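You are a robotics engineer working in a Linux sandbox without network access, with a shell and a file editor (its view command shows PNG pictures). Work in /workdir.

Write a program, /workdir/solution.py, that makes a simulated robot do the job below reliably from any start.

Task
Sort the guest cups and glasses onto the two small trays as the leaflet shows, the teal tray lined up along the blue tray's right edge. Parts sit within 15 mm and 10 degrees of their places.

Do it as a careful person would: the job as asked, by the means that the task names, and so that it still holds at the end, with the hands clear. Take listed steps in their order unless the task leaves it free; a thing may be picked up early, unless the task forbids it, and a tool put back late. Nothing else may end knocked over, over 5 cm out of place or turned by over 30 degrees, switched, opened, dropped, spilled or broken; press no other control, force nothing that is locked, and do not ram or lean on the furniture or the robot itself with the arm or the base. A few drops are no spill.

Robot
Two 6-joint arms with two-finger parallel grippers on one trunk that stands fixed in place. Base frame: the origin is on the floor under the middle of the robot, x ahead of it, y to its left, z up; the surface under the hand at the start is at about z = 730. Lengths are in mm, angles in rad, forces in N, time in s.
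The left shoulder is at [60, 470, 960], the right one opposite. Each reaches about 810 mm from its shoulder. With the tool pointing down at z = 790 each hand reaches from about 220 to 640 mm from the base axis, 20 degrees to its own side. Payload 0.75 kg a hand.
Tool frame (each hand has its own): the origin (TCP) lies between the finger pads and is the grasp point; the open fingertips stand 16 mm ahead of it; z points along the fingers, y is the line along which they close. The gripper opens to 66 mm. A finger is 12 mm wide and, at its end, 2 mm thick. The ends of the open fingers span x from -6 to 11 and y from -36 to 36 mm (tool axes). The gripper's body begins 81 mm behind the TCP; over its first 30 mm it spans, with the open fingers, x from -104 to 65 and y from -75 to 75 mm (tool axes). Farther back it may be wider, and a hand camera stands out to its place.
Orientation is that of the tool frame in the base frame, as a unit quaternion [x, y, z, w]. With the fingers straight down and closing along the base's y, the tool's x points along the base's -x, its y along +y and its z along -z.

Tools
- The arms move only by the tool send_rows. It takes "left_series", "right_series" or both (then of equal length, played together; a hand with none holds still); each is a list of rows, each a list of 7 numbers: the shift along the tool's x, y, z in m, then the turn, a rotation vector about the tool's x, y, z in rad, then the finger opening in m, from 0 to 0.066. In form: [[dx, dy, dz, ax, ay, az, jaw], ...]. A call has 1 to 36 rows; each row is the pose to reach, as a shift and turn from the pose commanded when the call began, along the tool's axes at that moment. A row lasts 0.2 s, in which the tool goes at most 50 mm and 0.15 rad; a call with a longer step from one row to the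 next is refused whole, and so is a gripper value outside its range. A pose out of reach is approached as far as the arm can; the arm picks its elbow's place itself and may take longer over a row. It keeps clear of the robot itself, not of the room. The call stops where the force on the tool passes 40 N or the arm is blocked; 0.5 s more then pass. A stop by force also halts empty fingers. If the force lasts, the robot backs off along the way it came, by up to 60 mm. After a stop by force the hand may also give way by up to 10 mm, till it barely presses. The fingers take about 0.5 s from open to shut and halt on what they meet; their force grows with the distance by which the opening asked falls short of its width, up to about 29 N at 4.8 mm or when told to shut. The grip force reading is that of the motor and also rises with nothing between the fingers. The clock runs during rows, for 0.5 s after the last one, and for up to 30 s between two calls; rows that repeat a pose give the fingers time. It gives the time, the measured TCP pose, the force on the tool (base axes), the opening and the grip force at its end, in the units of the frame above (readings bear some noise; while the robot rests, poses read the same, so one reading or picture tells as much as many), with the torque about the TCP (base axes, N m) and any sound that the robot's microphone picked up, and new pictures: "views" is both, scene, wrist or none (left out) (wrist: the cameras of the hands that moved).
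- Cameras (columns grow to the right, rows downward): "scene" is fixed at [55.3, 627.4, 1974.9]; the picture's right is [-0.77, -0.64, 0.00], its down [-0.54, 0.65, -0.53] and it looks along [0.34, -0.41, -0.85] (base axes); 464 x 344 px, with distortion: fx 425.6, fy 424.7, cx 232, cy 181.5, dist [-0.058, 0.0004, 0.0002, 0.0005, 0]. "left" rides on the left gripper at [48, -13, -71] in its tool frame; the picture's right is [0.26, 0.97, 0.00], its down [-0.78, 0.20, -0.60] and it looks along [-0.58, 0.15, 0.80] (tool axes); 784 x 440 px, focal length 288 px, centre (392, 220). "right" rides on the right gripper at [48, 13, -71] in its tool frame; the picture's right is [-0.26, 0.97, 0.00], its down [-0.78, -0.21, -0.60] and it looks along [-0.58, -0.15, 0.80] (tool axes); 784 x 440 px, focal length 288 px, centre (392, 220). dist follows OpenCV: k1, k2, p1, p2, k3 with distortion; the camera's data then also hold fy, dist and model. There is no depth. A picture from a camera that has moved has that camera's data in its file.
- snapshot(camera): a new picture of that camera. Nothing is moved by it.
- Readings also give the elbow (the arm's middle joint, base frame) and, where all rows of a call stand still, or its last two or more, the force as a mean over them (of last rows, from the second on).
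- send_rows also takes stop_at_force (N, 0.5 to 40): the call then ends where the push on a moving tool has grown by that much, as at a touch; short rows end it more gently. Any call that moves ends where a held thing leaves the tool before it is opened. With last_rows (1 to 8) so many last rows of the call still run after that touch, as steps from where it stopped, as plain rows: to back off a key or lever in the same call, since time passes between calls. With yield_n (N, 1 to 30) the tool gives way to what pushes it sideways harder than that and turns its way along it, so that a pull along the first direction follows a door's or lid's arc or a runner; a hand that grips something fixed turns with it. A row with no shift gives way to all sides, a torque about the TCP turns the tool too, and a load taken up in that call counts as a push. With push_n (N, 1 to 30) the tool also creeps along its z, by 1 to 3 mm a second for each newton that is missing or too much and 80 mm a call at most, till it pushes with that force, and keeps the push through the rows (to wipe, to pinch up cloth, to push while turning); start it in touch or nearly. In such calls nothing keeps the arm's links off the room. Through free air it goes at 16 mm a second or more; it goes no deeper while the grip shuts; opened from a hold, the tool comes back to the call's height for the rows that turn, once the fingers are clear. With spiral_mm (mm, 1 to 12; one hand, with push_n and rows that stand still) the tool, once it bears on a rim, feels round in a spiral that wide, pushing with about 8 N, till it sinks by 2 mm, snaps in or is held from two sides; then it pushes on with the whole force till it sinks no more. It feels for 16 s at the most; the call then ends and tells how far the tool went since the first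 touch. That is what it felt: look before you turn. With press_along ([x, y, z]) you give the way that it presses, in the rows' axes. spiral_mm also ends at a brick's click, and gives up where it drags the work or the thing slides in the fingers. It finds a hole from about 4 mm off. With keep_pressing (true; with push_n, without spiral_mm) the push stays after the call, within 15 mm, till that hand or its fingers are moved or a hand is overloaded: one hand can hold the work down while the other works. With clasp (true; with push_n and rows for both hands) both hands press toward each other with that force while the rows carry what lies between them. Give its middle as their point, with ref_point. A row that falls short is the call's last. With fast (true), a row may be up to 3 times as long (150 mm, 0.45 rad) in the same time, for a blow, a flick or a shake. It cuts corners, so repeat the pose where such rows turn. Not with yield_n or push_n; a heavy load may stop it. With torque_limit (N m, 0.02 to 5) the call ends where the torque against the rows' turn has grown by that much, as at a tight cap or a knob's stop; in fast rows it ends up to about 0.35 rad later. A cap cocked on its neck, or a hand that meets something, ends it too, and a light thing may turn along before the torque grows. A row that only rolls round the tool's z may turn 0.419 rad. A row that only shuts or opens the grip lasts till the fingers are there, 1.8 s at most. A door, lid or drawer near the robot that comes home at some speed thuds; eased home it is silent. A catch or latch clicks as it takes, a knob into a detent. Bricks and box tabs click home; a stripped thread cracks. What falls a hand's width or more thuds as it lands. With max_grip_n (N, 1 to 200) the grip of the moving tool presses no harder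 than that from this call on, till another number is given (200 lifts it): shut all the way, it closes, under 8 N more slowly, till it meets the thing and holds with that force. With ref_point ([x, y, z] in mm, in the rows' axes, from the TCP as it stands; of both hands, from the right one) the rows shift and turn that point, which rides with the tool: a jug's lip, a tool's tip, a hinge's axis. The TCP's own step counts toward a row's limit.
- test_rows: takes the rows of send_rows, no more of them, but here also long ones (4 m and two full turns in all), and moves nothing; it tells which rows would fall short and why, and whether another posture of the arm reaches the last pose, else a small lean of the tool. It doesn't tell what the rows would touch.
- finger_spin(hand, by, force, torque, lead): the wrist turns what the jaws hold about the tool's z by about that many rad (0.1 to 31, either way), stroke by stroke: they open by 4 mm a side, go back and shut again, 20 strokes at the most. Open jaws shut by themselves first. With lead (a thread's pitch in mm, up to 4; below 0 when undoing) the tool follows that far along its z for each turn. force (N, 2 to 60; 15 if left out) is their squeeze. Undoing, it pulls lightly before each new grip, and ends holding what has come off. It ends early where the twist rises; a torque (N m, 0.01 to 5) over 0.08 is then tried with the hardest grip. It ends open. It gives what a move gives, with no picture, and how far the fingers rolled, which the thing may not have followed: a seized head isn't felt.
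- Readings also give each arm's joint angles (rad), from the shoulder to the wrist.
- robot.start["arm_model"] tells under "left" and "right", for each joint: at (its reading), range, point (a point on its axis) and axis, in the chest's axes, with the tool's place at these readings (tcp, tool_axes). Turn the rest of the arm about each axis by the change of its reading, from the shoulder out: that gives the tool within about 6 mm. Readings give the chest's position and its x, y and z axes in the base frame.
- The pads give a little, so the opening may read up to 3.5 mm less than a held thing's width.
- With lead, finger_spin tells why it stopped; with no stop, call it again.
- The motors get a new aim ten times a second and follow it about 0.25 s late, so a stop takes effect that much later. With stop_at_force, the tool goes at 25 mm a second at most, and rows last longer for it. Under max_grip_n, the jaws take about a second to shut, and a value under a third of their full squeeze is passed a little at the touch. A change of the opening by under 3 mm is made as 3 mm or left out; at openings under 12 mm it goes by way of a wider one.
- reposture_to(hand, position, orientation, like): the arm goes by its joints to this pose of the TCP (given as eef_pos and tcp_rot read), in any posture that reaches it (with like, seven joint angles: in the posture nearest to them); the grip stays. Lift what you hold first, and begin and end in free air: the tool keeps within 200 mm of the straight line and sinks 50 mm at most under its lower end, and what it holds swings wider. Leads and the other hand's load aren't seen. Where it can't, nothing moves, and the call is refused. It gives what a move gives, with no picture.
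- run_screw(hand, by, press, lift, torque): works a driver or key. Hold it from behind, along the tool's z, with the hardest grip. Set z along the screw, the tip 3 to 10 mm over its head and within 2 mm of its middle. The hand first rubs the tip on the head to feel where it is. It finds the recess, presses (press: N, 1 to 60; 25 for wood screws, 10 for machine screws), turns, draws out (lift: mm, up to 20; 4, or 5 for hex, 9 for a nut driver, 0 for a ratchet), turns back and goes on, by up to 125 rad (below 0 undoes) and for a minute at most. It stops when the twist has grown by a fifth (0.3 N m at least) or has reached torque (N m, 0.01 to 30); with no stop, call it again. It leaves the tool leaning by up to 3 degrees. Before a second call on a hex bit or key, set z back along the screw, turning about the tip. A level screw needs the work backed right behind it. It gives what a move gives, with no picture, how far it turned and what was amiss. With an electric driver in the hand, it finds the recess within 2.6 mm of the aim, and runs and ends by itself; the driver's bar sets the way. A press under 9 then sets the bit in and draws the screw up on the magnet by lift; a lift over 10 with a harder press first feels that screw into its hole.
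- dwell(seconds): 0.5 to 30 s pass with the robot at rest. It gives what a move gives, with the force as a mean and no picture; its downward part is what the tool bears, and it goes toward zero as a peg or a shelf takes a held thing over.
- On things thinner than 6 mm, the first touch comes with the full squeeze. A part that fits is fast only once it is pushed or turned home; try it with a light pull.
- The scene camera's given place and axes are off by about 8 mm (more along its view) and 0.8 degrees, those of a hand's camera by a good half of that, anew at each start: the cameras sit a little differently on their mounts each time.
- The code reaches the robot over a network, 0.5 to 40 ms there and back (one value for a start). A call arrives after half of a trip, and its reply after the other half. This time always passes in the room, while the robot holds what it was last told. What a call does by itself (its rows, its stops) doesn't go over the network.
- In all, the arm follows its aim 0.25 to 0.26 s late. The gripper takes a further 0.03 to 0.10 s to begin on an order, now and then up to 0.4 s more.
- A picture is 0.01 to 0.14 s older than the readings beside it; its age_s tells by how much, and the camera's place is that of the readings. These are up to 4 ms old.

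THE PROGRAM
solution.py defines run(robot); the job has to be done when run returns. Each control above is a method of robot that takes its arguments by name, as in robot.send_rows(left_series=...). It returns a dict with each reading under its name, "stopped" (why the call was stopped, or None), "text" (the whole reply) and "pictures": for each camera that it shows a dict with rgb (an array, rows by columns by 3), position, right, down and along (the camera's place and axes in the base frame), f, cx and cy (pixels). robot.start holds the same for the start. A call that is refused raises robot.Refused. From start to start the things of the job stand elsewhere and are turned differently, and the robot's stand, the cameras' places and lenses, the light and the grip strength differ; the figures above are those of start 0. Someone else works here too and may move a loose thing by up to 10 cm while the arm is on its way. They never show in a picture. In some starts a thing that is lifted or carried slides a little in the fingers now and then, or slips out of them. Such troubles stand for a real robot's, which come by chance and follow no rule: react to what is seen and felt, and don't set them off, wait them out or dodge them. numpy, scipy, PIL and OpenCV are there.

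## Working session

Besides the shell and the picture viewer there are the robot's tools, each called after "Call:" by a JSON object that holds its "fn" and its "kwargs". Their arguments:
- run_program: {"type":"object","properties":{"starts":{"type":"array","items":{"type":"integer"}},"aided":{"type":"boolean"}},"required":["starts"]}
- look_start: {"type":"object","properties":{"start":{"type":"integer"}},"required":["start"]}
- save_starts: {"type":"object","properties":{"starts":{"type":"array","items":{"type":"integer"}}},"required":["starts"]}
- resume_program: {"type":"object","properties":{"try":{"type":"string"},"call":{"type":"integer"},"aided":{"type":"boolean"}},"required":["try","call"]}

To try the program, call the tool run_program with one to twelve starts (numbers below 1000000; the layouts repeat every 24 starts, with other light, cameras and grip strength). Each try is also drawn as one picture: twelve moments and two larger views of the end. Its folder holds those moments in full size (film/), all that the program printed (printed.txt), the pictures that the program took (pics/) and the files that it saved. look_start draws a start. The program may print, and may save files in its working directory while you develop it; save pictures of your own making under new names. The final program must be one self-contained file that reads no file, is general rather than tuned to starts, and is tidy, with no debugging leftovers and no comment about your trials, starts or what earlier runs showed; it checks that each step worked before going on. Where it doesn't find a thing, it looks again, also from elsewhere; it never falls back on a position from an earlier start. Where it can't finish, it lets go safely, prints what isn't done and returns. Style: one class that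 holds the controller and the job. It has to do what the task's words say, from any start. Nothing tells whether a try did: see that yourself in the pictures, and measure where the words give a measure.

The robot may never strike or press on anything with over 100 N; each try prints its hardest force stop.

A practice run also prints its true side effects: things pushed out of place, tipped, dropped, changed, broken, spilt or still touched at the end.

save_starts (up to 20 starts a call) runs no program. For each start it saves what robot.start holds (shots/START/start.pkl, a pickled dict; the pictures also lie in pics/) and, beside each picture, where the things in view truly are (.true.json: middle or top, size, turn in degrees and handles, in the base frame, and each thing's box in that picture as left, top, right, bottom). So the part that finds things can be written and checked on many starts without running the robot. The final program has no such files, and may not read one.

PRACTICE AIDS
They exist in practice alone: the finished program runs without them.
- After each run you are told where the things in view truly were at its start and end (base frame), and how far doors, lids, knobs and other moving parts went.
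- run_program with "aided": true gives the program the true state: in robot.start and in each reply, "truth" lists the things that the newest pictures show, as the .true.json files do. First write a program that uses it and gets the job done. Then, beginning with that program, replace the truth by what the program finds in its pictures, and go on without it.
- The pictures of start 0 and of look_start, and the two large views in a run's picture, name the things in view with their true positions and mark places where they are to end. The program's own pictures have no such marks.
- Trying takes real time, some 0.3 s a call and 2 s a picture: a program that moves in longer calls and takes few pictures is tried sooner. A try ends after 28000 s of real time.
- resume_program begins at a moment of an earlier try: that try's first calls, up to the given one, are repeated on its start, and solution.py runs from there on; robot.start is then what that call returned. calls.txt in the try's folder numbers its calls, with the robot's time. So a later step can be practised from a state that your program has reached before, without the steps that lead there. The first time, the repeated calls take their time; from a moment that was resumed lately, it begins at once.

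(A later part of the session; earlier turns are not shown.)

View /workdir/v/a.png

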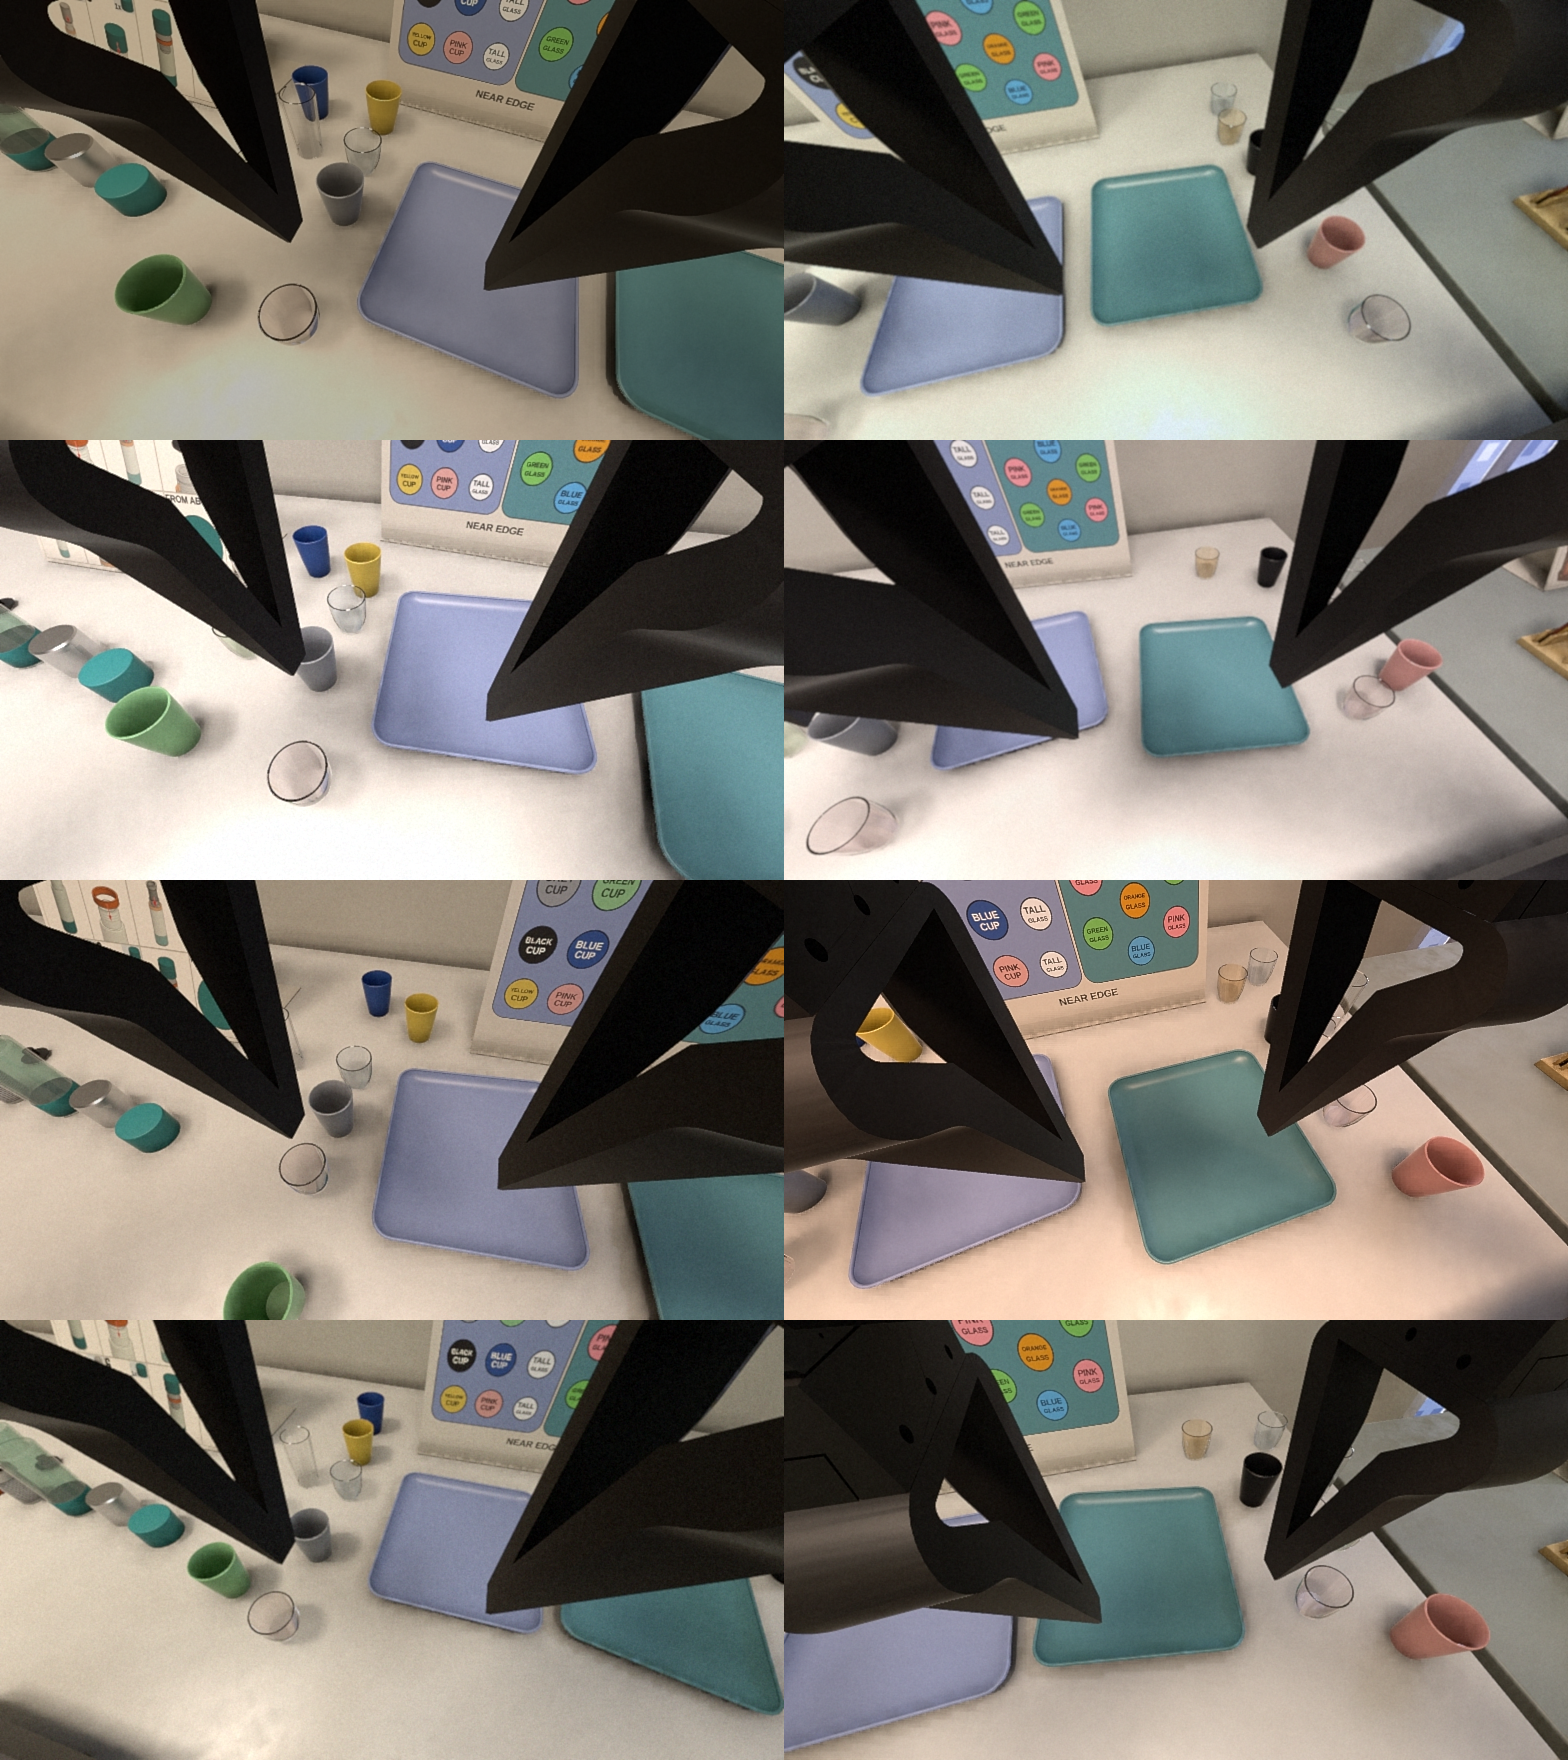

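View /workdir/v/b.png

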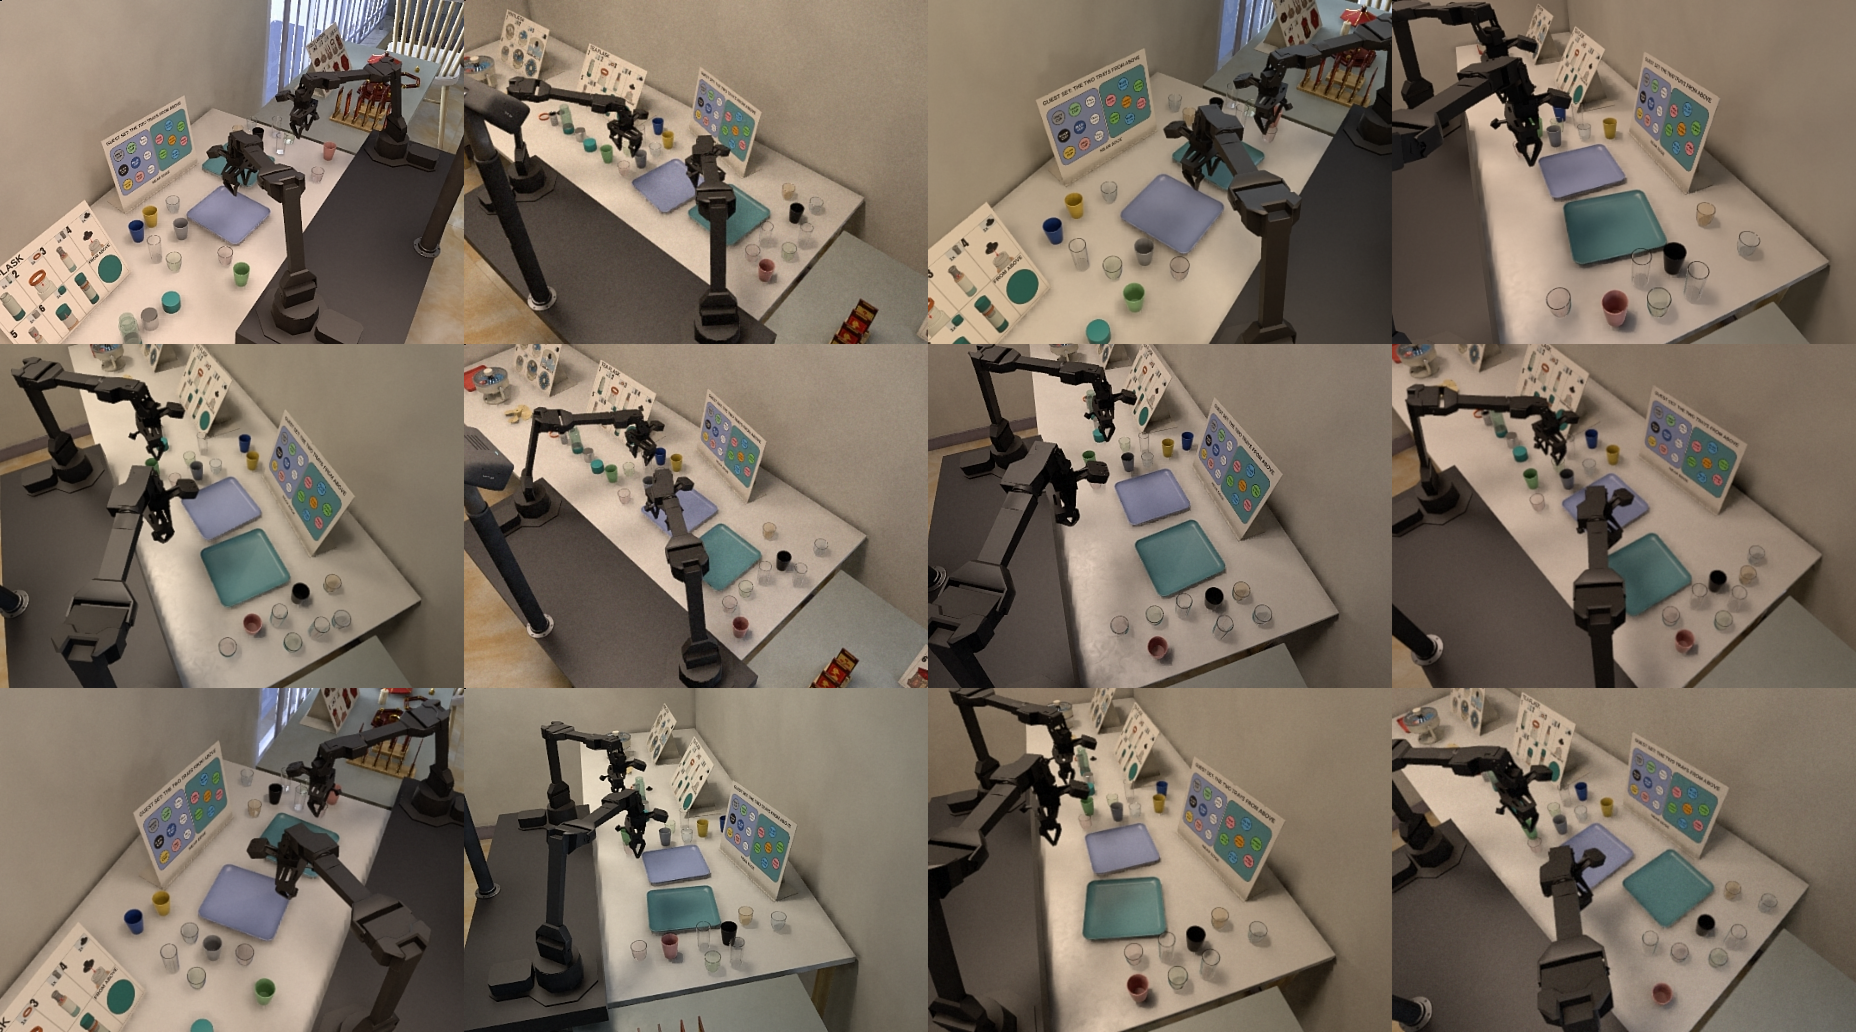

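```bash
cd /workdir; mkdir -p dev; cat > dev/base.py <<'EOF'
import math, pickle, os, sys, time
import numpy as np
from scipy.spatial.transform import Rotation as Rot

def tool_rot(az, tilt, roll=0.0):
    z = np.array([math.sin(tilt)*math.cos(az), math.sin(tilt)*math.sin(az), -math.cos(tilt)])
    y = np.array([-math.sin(az), math.cos(az), 0.0])
    R = np.column_stack([np.cross(y, z), y, z])
    return R @ Rot.from_rotvec([0, 0, roll]).as_matrix()

SH = {'left': np.array([60., 470.]), 'right': np.array([60., -470.])}
def radial(h, p):
    d = np.asarray(p[:2]) - SH[h]
    return math.atan2(d[1], d[0])

class Dev:
    def __init__(s, robot):
        s.r = robot; s.last = robot.start; s.log = []
        s.cmd = {h: s.read(h) for h in SH}
        s.jaw = {h: 0.066 for h in SH}
        s.keep(robot.start, 'start')
    def read(s, h):
        return np.array(s.last[h+'_eef_pos'], float), Rot.from_quat(s.last[h+'_tcp_rot']).as_matrix()
    def keep(s, rep, tag):
        d = dict(rep); d['tag'] = tag; d['cmd'] = {h: (s.cmd[h][0].copy(), s.cmd[h][1].copy()) for h in SH}
        s.log.append(d)
    def go(s, goals, tag='', views='none', step=35., hold=2, jaw=None, **kw):
        n = 1
        for h, (p, R) in goals.items():
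            p0, R0 = s.cmd[h]
            n = max(n, math.ceil(np.linalg.norm(np.asarray(p)-p0)/step), math.ceil(Rot.from_matrix(R0.T@R).magnitude()/0.12))
        args = {}
        for h, (p, R) in goals.items():
            p0, R0 = s.cmd[h]
            if jaw is not None: s.jaw[h] = jaw
            d = R0.T@(np.asarray(p)-p0)/1000; w = Rot.from_matrix(R0.T@R).as_rotvec()
            args[h+'_series'] = [[*map(float, d*min(1, k/n)), *map(float, w*min(1, k/n)), s.jaw[h]] for k in range(1, n+1+hold)]
            s.cmd[h] = (np.asarray(p, float), R)
        if views != 'none': args['views'] = views
        rep = s.r.send_rows(**args, **kw); s.last = rep
        s.keep(rep, tag)
        for h in goals:
            p, R = s.read(h)
            print(tag, h, 't', rep['t'], 'cmd', s.cmd[h][0].round(1), 'dp', (p-s.cmd[h][0]).round(1), 'dr', np.degrees(Rot.from_matrix(R@s.cmd[h][1].T).as_rotvec()).round(1), 'F', rep[h+'_force'], 'w', rep[h+'_gripper_width'], rep['stopped'])
        return rep
    def save(s, name='log.pkl'):
        pickle.dump(s.log, open(name, 'wb'))
EOF
cat > dev/e1.py <<'EOF'
def run(robot):
    print(os.getcwd(), os.listdir('.'), os.path.exists('/workdir/dev'), sys.version)
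    print([a for a in dir(robot) if not a.startswith('_')])
    print(robot.start.get('truth'))
    d = Dev(robot)
    P = [(330,200,1000,0,0),(400,200,930,0,0),(450,250,900,0,20),(450,250,900,20,0),(480,180,900,20,0),(520,150,900,30,0),(560,140,900,40,0),
         (480,180,900,20,0),(400,300,950,0,-20),(480,180,900,20,0),(420,380,950,0,-30),(500,380,920,20,-20),(580,340,900,30,-10),(640,340,900,40,0),(500,380,920,20,-20),
         (350,150,950,15,30),(300,140,900,20,50),(380,200,1050,0,0),(350,300,1050,-10,-10),(450,200,1000,10,20)]
    for i,(x,y,z,t,da) in enumerate(P):
        g = {}
        for h,sg in (('left',1),('right',-1)):
            p = np.array([x,y*sg,z],float)
            g[h] = (p, tool_rot(radial(h,p)+sg*math.radians(da), math.radians(t)))
        rep = d.go(g, f'p{i}', views='both' if i in (0,6,16) else 'wrist', jaw=0.066 if i<17 else (0.0,0.03,0.05)[i-17])
        if i==0: print(rep['text']); print(rep.keys())
    d.save()
EOF
cat dev/base.py dev/e1.py > solution.py
```

```text
(no output)
```

Call:
{"fn": "run_program", "kwargs": {"starts": [0], "aided": true}}

```text
start 0: the program ran to its end; ended at 36 s after 20 calls; force stops 0; side effects: none; picture: runs/004_start0/film.png
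truly, at the start (base frame, mm): small tray middle [502.0, 128.0, 739.0], turned -92.0 degrees; small tray middle [506.0, -150.0, 739.0], turned -95.0 degrees; guest cup middle [505.0, 311.0, 766.0], turned -49.0 degrees; guest cup middle [332.0, 415.0, 766.0], turned 113.0 degrees; guest cup middle [603.0, -342.0, 766.0], turned 49.0 degrees; guest cup middle [686.0, 445.0, 766.0], turned -58.0 degrees; guest cup middle [694.0, 326.0, 766.0], turned 62.0 degrees; guest cup middle [413.0, -364.0, 766.0], turned 118.0 degrees; tall guest glass middle [598.0, 412.0, 780.0], turned 106.0 degrees; tall guest glass middle [508.0, -329.0, 780.0], turned 131.0 degrees; tall guest glass middle [592.0, -452.0, 780.0], turned -156.0 degrees; dimpled guest glass middle [308.0, -363.0, 758.0], turned 157.0 degrees; dimpled guest glass middle [508.0, 433.0, 758.0], turned 5.0 degrees; dimpled guest glass middle [777.0, -332.0, 758.0], turned 86.0 degrees; dimpled guest glass middle [691.0, -318.0, 758.0], turned 168.0 degrees; dimpled guest glass middle [595.0, 320.0, 758.0], turned 50.0 degrees
truly, at the end (base frame, mm): small tray middle [502.0, 128.0, 739.0], turned -92.0 degrees; small tray middle [506.0, -150.0, 739.0], turned -95.0 degrees; guest cup middle [505.0, 311.0, 766.0], turned -49.0 degrees; guest cup middle [332.0, 415.0, 766.0], turned 113.0 degrees; guest cup middle [603.0, -342.0, 766.0], turned 49.0 degrees; guest cup middle [686.0, 445.0, 766.0], turned -58.0 degrees; guest cup middle [694.0, 326.0, 766.0], turned 62.0 degrees; guest cup middle [413.0, -364.0, 766.0], turned 118.0 degrees; tall guest glass middle [598.0, 412.0, 780.0], turned 106.0 degrees; tall guest glass middle [508.0, -329.0, 780.0], turned 131.0 degrees; tall guest glass middle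 [592.0, -452.0, 780.0], turned -156.0 degrees; dimpled guest glass middle [308.0, -363.0, 758.0], turned 157.0 degrees; dimpled guest glass middle [508.0, 433.0, 758.0], turned 5.0 degrees; dimpled guest glass middle [777.0, -332.0, 758.0], turned 86.0 degrees; dimpled guest glass middle [691.0, -318.0, 758.0], turned 168.0 degrees; dimpled guest glass middle [595.0, 320.0, 758.0], turned 50.0 degrees
 400. -300.  950.] dp [ 0.2  5.1 -3.5] dr [ 0.7  0.2 -0.2] F [8.1, 5.6, -0.5] w 66.0 None
p9 left t 17.4 cmd [480. 180. 900.] dp [-2.3  3.3 -0.2] dr [ 0.5  0.4 -0.2] F [-7.8, 5.7, 0.4] w 66.0 None
p9 right t 17.4 cmd [ 480. -180.  900.] dp [-3.  -1.5 -0.7] dr [0.  0.7 0.2] F [-7.5, -5.4, 0.2] w 66.0 None
p10 left t 19.8 cmd [420. 380. 950.] dp [ 0.3 -2.2 -2.2] dr [-0.6  0.4  0.2] F [8.6, -3.0, -0.9] w 66.0 None
p10 right t 19.8 cmd [ 420. -380.  950.] dp [ 0.6  4.5 -5. ] dr [0.9 0.6 0. ] F [7.0, 3.4, -0.7] w 66.0 None
p11 left t 21.5 cmd [500. 380. 920.] dp [-0.4 -3.   3.8] dr [-0.4  0.  -0.1] F [-0.9, -1.1, 2.9] w 66.0 None
p11 right t 21.5 cmd [ 500. -380.  920.] dp [0.2 3.3 3.3] dr [ 0.9 -0.3 -0.1] F [0.9, 2.0, 3.6] w 66.0 None
p12 left t 23.1 cmd [580. 340. 900.] dp [-3.4  0.8 -1.5] dr [-0.5  0.9  0.1] F [-9.5, 1.4, 0.8] w 66.0 None
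p12 right t 23.1 cmd [ 580. -340.  900.] dp [-4.3 -1.8 -3.1] dr [0.7 1.  0.1] F [-9.1, -3.0, 0.4] w 66.0 None
p13 left t 24.6 cmd [640. 340. 900.] dp [-4.2  2.2 -2.6] dr [-0.4  0.9 -0.1] F [-9.2, 1.9, 1.5] w 66.0 None
p13 right t 24.6 cmd [ 640. -340.  900.] dp [-4.3 -0.8 -3.9] dr [0.6 0.8 0.2] F [-9.4, -2.6, 0.6] w 66.0 None
p14 left t 26.6 cmd [500. 380. 920.] dp [ 0.7 -2.9 -5. ] dr [-0.6  0.8 -0.1] F [8.4, -2.0, -2.0] w 66.0 None
p14 right t 26.6 cmd [ 500. -380.  920.] dp [ 0.4  6.2 -6.6] dr [0.9 0.8 0.1] F [8.4, 2.2, -1.4] w 66.0 None
p15 left t 29.1 cmd [350. 150. 950.] dp [-1.2  2.7 -1.2] dr [ 0.3  0.1 -0.3] F [-5.1, 7.8, -1.9] w 66.0 None
p15 right t 29.1 cmd [ 350. -150.  950.] dp [-1.2 -2.5 -0.5] dr [ 0.2  0.1 -0. ] F [-4.8, -7.8, -1.3] w 66.0 None
p16 left t 30.7 cmd [300. 140. 900.] dp [ 3.3 -0.6  5.1] dr [-0.3 -0.7  0.2] F [1.8, -0.5, 3.4] w 66.0 None
p16 right t 30.7 cmd [ 300. -140.  900.] dp [3.1 1.6 5.8] dr [ 0.8 -0.4 -0.1] F [1.0, 0.7, 3.3] w 66.0 None
p17 left t 32.8 cmd [ 380.  200. 1050.] dp [-2.2  0.1  0. ] dr [0.2 0.2 0. ] F [-8.2, 6.1, -4.1] w 0.0 None
p17 right t 32.8 cmd [ 380. -200. 1050.] dp [-2.6 -0.8  0. ] dr [ 0.4  0.2 -0. ] F [-8.2, -6.0, -5.2] w 0.0 None
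p18 left t 34.4 cmd [ 350.  300. 1050.] dp [ 2.  -2.5 -1. ] dr [-0.   0.3 -0. ] F [6.2, -5.0, 1.4] w 30.0 None
p18 right t 34.4 cmd [ 350. -300. 1050.] dp [ 1.9  2.7 -2. ] dr [ 0.4  0.2 -0. ] F [7.0, 4.8, 2.2] w 30.0 None
p19 left t 36.3 cmd [ 450.  200. 1000.] dp [-2.1  3.4  0.2] dr [0.  0.3 0. ] F [-7.6, 5.7, -2.6] w 50.0 None
p19 right t 36.3 cmd [ 450. -200. 1000.] dp [-2.3 -3.6 -1.3] dr [ 0.3  0.5 -0. ] F [-7.9, -8.7, -3.4] w 50.0 None
```

```bash
cd /workdir; ls runs/004_start0 runs/004_start0/pics | head -30; head -c 1500 runs/004_start0/printed.txt; echo; sed -n 4,45p runs/004_start0/printed.txt | cut -c1-220; head -5 runs/004_start0/calls.txt | cut -c1-300
```

```text
runs/004_start0:
calls.txt
film
film.png
log.pkl
pics
printed.txt
solution.py

runs/004_start0/pics:
000_left.json
000_left.png
000_right.json
000_right.png
000_scene.json
000_scene.png
001_left.json
001_left.png
001_right.json
001_right.png
001_scene.json
001_scene.png
002_left.json
002_left.png
002_right.json
002_right.png
003_left.json
003_left.png
003_right.json
003_right.png
/workdir/runs/004_start0 ['.link', 'solution.py', 'printed.txt', 'pics'] True 3.13.15 (main, Aug  5 2026, 12:25:43) [GCC 15.3.0]
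['Refused', 'start']
[{'name': 'small tray', 'centre': [502.0, 128.0, 739.0], 'size': [235.0, 255.0, 18.0], 'yaw': -92.0, 'tilt': 0, 'foot_top_z': [730.0, 748.0]}, {'name': 'small tray', 'centre': [506.0, -150.0, 739.0], 'size': [235.0, 255.0, 18.0], 'yaw': -95.0, 'tilt': 0, 'foot_top_z': [730.0, 748.0]}, {'name': 'guest cup', 'centre': [505.0, 311.0, 766.0], 'size': [56.0, 56.0, 72.0], 'yaw': -49.0, 'tilt': 0, 'foot_top_z': [730.0, 802.0]}, {'name': 'guest cup', 'centre': [332.0, 415.0, 766.0], 'size': [56.0, 56.0, 72.0], 'yaw': 113.0, 'tilt': 0, 'foot_top_z': [730.0, 802.0]}, {'name': 'guest cup', 'centre': [603.0, -342.0, 766.0], 'size': [56.0, 56.0, 72.0], 'yaw': 49.0, 'tilt': 0, 'foot_top_z': [730.0, 802.0]}, {'name': 'guest cup', 'centre': [686.0, 445.0, 766.0], 'size': [56.0, 56.0, 72.0], 'yaw': -58.0, 'tilt': 0, 'foot_top_z': [730.0, 802.0]}, {'name': 'guest cup', 'centre': [694.0, 326.0, 766.0], 'size': [56.0, 56.0, 72.0], 'yaw': 62.0, 'tilt': 0, 'foot_top_z': [730.0, 802.0]}, {'name': 'guest cup', 'centre': [413.0, -364.0, 766.0], 'size': [56.0, 56.0, 72.0], 'yaw': 118.0, 'tilt': 0, 'foot_top_z': [730.0, 802.0]}, {'name': 'tall guest glass', 'centre': [598.0, 412.0, 780.0], 'size': [47.0, 47.0, 100.0], 'yaw': 106.0, 'tilt': 0, 'foot_top_z': [730.0, 830.0]}, {'name': 'tall guest glass', 'centre': [508.0, -329.0, 780.0], 'size': [47.0, 47.0,
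p0 left t 2.4 cmd [ 330.  200. 1000.] dp [ 2.3  1.6 -3.3] dr [0.5 0.4 0.4] F [2.8, -3.1, -0.3] w 66.0 None
p0 right t 2.4 cmd [ 330. -200. 1000.] dp [-0.7  2.3 -2.5] dr [-0.2  0.2  0. ] F [6.6, 7.0, 1.4] w 66.0 None
t: 2.4
left_eef_pos: [332.3, 201.6, 996.7]
left_tcp_rot: [0.379, 0.925, 0.003, -0.005]
left_force: [2.8, -3.1, -0.3]
left_mean force: [4.6, -4.24, 0.13]
left_ft_torque: [-0.03, -0.1, 0.08]
left_gripper_width: 66.0
left_grasp_force: 0.1
left_joint angles: [0.778, 0.103, 0.0, 1.655, -0.002, 1.396, 0.0]
left_elbow: [124.1, 406.9, 1251.9]
right_eef_pos: [329.3, -197.7, 997.5]
right_tcp_rot: [-0.383, 0.924, -0.001, -0.002]
right_force: [6.6, 7.0, 1.4]
right_mean force: [6.15, 7.49, 1.65]
right_ft_torque: [-0.02, 0.09, -0.08]
right_gripper_width: 66.0
right_grasp_force: 0.0
right_joint angles: [0.791, 0.099, 0.0, 1.658, 0.0, 1.388, 0.005]
right_elbow: [123.1, -407.1, 1253.2]
left joints allow a turn about the tool's z of: [2.967, -2.967]
right joints allow a turn about the tool's z of: [2.967, -2.967]
chest position: [-0.2, -0.1, 960.0]
chest axes: [[1.0, 0.0, 0.0], [0.0, 1.0, 0.0], [0.0, 0.0, 1.0]]
dict_keys(['stopped', 'text', 't', 'left_eef_pos', 'left_tcp_rot', 'left_force', 'left_mean force', 'left_ft_torque', 'left_gripper_width', 'left_grasp_force', 'left_joint angles', 'left_elbow', 'right_eef_pos', 'right_t
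p1 left t 3.9 cmd [400. 200. 930.] dp [-3.3  0.5  0.8] dr [ 0.3  0.4 -0.1] F [-6.5, 5.0, -1.1] w 66.0 None
p1 right t 3.9 cmd [ 400. -200.  930.] dp [-5.3  0.3 -0.3] dr [0.  0.3 0.4] F [-7.8, -5.5, -1.0] w 66.0 None
p2 left t 5.8 cmd [450. 250. 900.] dp [-3.4 -0.4  0.7] dr [-0.1  0.6 -0.7] F [-8.0, 4.1, -0.1] w 66.0 None
p2 right t 5.8 cmd [ 450. -250.  900.] dp [-4.2  1.9  0.5] dr [0.2 0.5 0.7] F [-8.3, -4.5, -0.9] w 66.0 None
p3 left t 7.8 cmd [450. 250. 900.] dp [ 0.9 -2.  -3.5] dr [0.1 0.6 0.1] F [7.2, -4.2, -1.3] w 66.0 None
p3 right t 7.8 cmd [ 450. -250.  900.] dp [-1.2  4.  -4.2] dr [ 0.3  0.8 -0.3] F [8.1, 5.7, -2.0] w 66.0 None
p4 left t 9.3 cmd [480. 180. 900.] dp [-1.8  2.1  0.1] dr [-0.   0.2  0.2] F [-7.9, 5.2, 0.5] w 66.0 None
p4 right t 9.3 cmd [ 480. -180.  900.] dp [-2.  -2.7 -0.6] dr [ 0.6  0.4 -0.4] F [-8.1, -5.4, 0.1] w 66.0 None
p5 left t 10.7 cmd [520. 150. 900.] dp [-1.8  4.  -0.7] dr [0.5 0.7 0.3] F [-8.2, 5.9, 0.4] w 66.0 None
p5 right t 10.7 cmd [ 520. -150.  900.] dp [-1.6 -4.2 -0.7] dr [-0.1  0.6 -0.2] F [-8.0, -7.3, -0.1] w 66.0 None
p6 left t 12.0 cmd [560. 140. 900.] dp [-4.5 -0.5 -1.2] dr [ 0.3  0.7 -0.4] F [-8.7, 5.3, 1.4] w 66.0 None
p6 right t 12.0 cmd [ 560. -140.  900.] dp [-5.6  2.1 -0.8] dr [0.1 0.9 0.2] F [-9.5, -5.0, 1.5] w 66.0 None
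p7 left t 13.6 cmd [480. 180. 900.] dp [ 3.2  1.7 -6.7] dr [0.4 0.4 0.2] F [8.4, -4.9, -1.9] w 66.0 None
p7 right t 13.6 cmd [ 480. -180.  900.] dp [ 2.8  0.3 -6.1] dr [-0.   0.8 -0.3] F [9.5, 5.2, -2.5] w 66.0 None
p8 left t 15.5 cmd [400. 300. 950.] dp [ 0.7 -3.2 -2.8] dr [-0.2  0.3  0.3] F [7.9, -5.1, -0.8] w 66.0 None
p8 right t 15.5 cmd [ 400. -300.  950.] dp [ 0.2  5.1 -3.5] dr [ 0.7  0.2 -0.2] F [8.1, 5.6, -0.5] w 66.0 None
1 2.4 s send_rows
2 3.9 s send_rows
3 5.8 s send_rows
4 7.8 s send_rows
5 9.3 s send_rows
```

View /workdir/runs/004_start0/film.png

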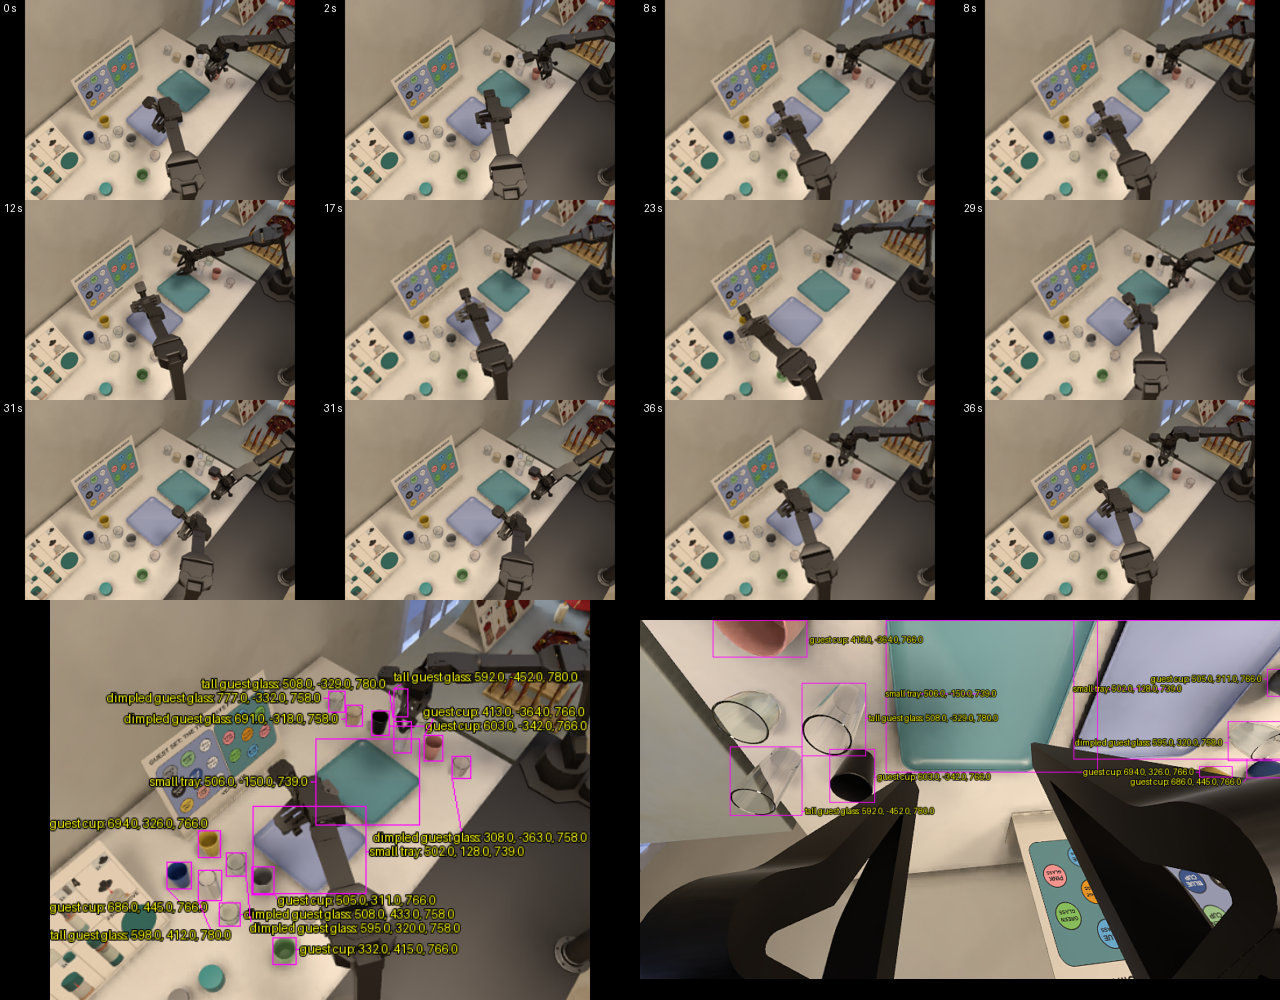

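```bash
cd /workdir; cat > dev/tools.py <<'EOF'
import pickle, json, cv2, math, numpy as np
from scipy.spatial.transform import Rotation as Rot
DIM={'guest cup':(28,72),'tall guest glass':(23.5,100),'dimpled guest glass':(26.5,56)}
def truth(start):
    T={}
    for c in ('scene','left','right'):
        for t in json.load(open(f'/workdir/shots/{start%24}/pics/000_{c}.true.json'))['things']:
            T[(t['name'],tuple(t['centre']))]=t
    return list(T.values())
def campose(p): return np.array(p['position'],float), np.column_stack([p['right'],p['down'],p['along']])
def proj(p,P,pose=None):
    c,R=pose or campose(p)
    q=(np.asarray(P,float)-c)@R
    z=np.maximum(q[...,2],1e-3); x=q[...,0]/z; y=q[...,1]/z
    if 'dist' in p:
        k1,k2,p1,p2,k3=p['dist']; r2=x*x+y*y; g=1+k1*r2+k2*r2*r2+k3*r2**3
        x,y=x*g+2*p1*x*y+p2*(r2+2*x*x), y*g+p1*(r2+2*y*y)+2*p2*x*y
    return np.stack([p['f']*x+p['cx'],p.get('fy',p['f'])*y+p['cy']],-1),q[...,2]
def circle(x,y,z,r,n=48):
    a=np.arange(n)*2*np.pi/n
    return np.stack([x+r*np.cos(a),y+r*np.sin(a),np.full(n,z)],1)
def rrect(L,W,r,n=6,m=12):
    pts=[]
    cs=[(L/2-r,W/2-r),(-L/2+r,W/2-r),(-L/2+r,-W/2+r),(L/2-r,-W/2+r)]
    for k,(cx,cy) in enumerate(cs):
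        a=np.linspace(k*np.pi/2,(k+1)*np.pi/2,n)
        arc=np.stack([cx+r*np.cos(a),cy+r*np.sin(a)],1); pts+=list(arc)
        nx=np.array(cs[(k+1)%4])+r*np.array([np.cos(a[-1]),np.sin(a[-1])])
        pts+=list(arc[-1]+(nx-arc[-1])*np.linspace(0,1,m+2)[1:-1,None])
    return np.array(pts)
def tray_pts(x,y,yaw,z=748,L=255,W=235,r=22):
    q=rrect(L,W,r); c,s=math.cos(yaw),math.sin(yaw)
    return np.stack([x+c*q[:,0]-s*q[:,1],y+s*q[:,0]+c*q[:,1],np.full(len(q),z)],1)
def draw(im,p,P,pose=None,col=(255,0,255),sc=1):
    uv,z=proj(p,P,pose)
    for a,zz in zip(uv,z):
        if zz>10 and abs(a).max()<3000: cv2.circle(im,(int(round(((a[0]+.5)*sc-.5)*16)),int(round(((a[1]+.5)*sc-.5)*16))),12,col,-1,cv2.LINE_AA,4)
def overlay(p,T,pose=None,sc=1):
    im=np.ascontiguousarray(cv2.resize(p['rgb'][...,::-1],None,fx=sc,fy=sc,interpolation=cv2.INTER_CUBIC))
    for t in T:
        x,y,z=t['centre']
        if 'tray' in t['name']: draw(im,p,tray_pts(x,y,math.radians(t['yaw']+90)),pose,sc=sc)
        else: r,h=DIM[t['name']]; draw(im,p,circle(x,y,z+h/2,r,24),pose,sc=sc)
    return im
def grid(ims,n):
    ims=list(ims)
    while len(ims)%n: ims.append(np.zeros_like(ims[0]))
    return np.vstack([np.hstack(ims[i:i+n]) for i in range(0,len(ims),n)])
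EOF
python3 -c "
import sys; sys.path.insert(0,'dev')
from tools import *
L=pickle.load(open('runs/004_start0/log.pkl','rb')); T=truth(0)
cv2.imwrite('v/a.png',grid([overlay(L[i]['pictures'][h],T)[::-1,::-1] for i in (1,5,13,18) for h in ('left','right')],2))
"
```

```text
(no output)
```

View /workdir/v/a.png

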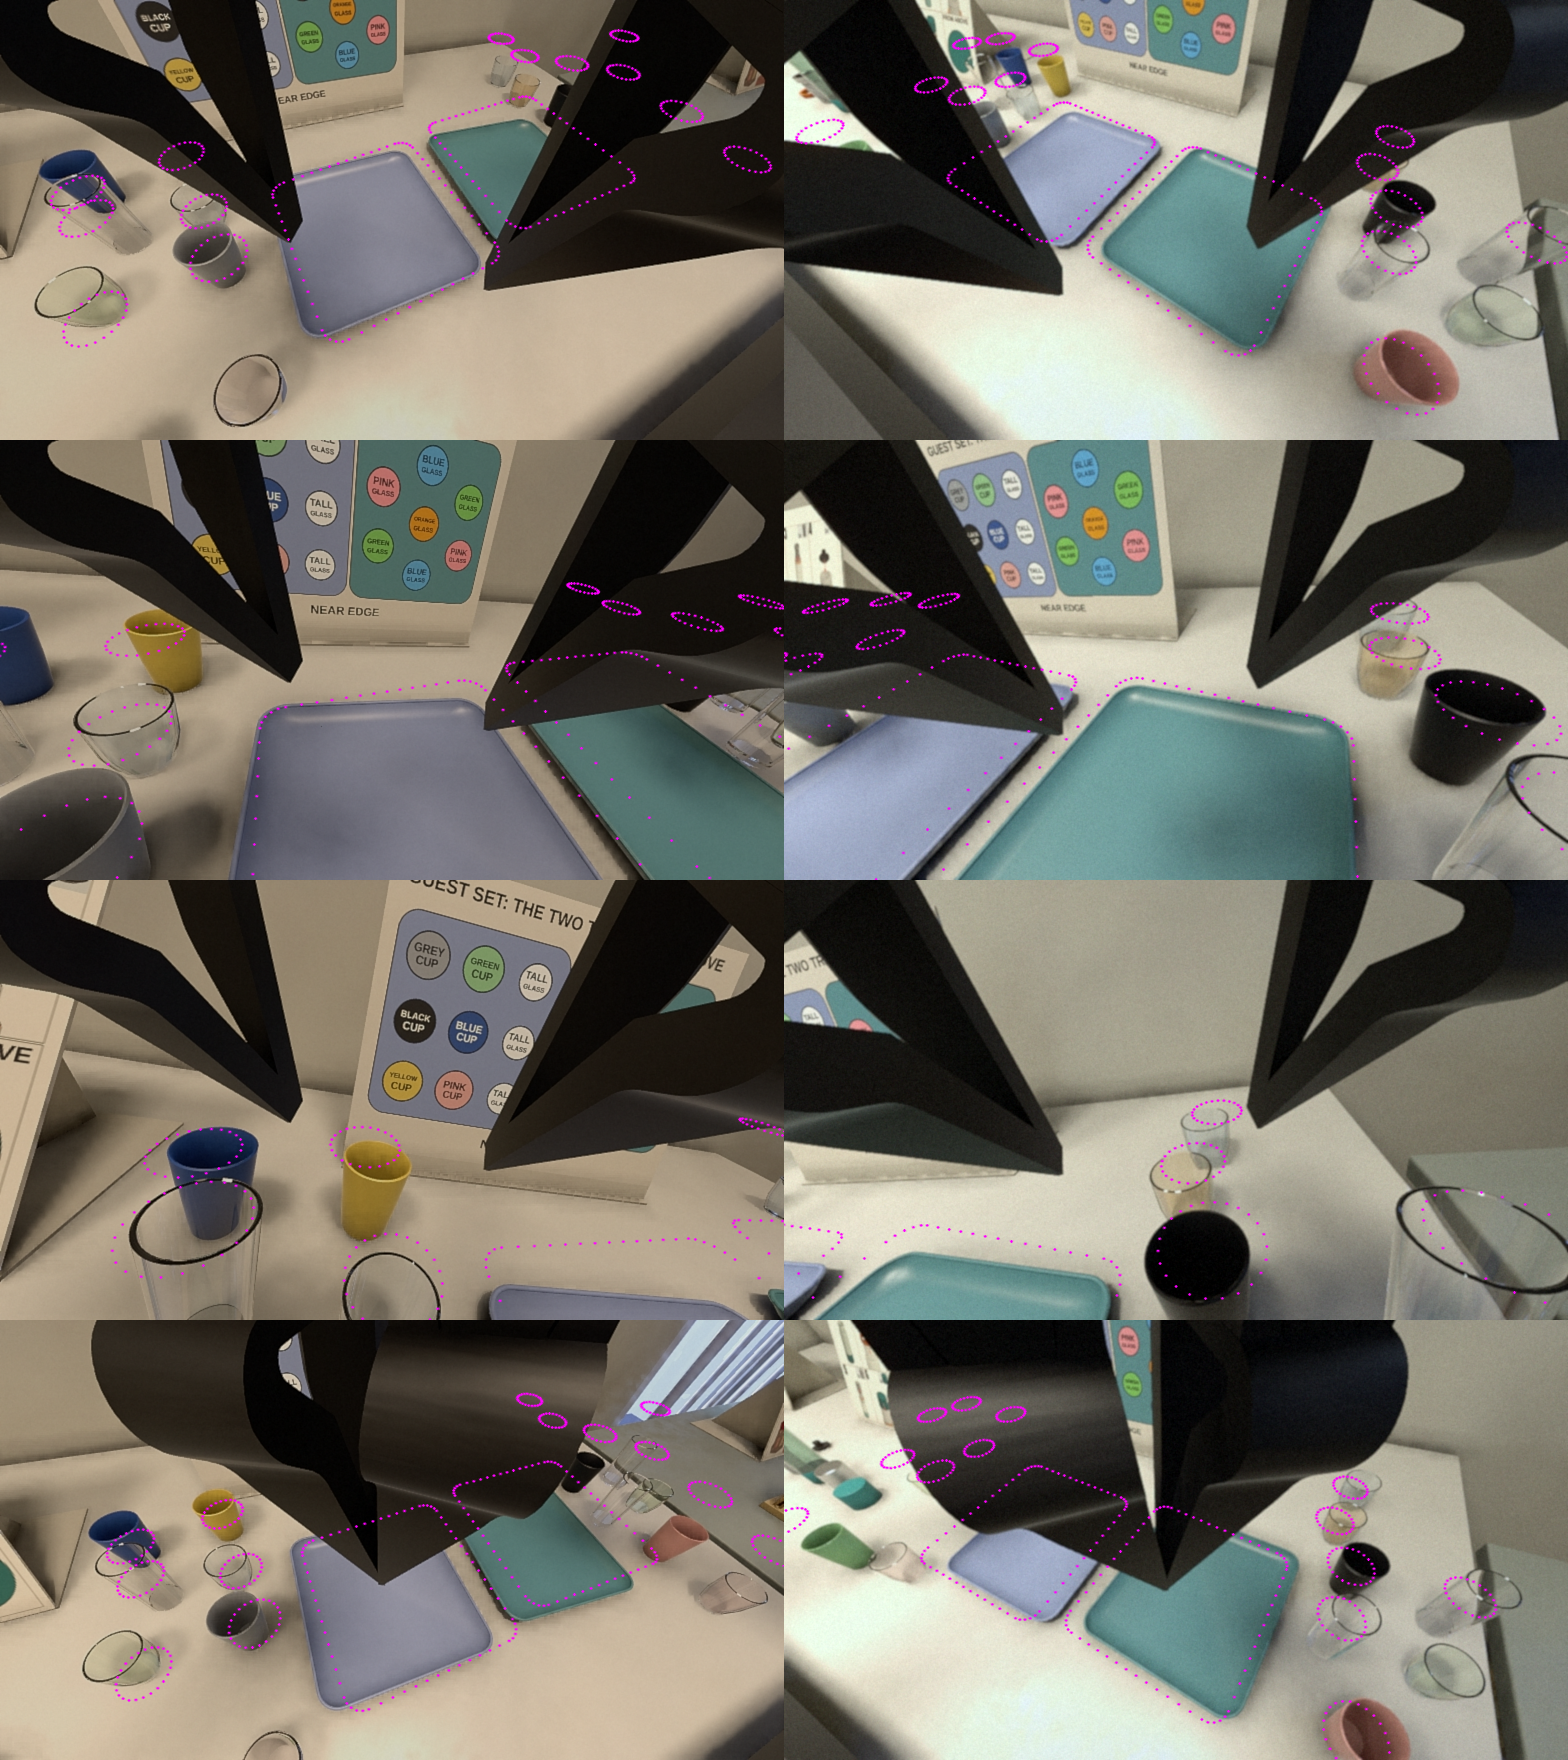

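```bash
cd /workdir; python3 -c "
import sys; sys.path.insert(0,'dev')
from tools import *
L=pickle.load(open('runs/004_start0/log.pkl','rb'))
def crop(i,h,x,y,w=200,hh=150,s=4):
    im=L[i]['pictures'][h]['rgb'][::-1,::-1,::-1]
    return cv2.resize(im[y:y+hh,x:x+w],None,fx=s,fy=s,interpolation=cv2.INTER_CUBIC)
cv2.imwrite('v/a.png',grid([crop(5,'left',50,160),crop(5,'left',440,240),crop(13,'left',110,230),crop(13,'left',330,285),crop(17,'left',380,260),crop(1,'left',20,200)],2))
"
```

```text
(no output)
```

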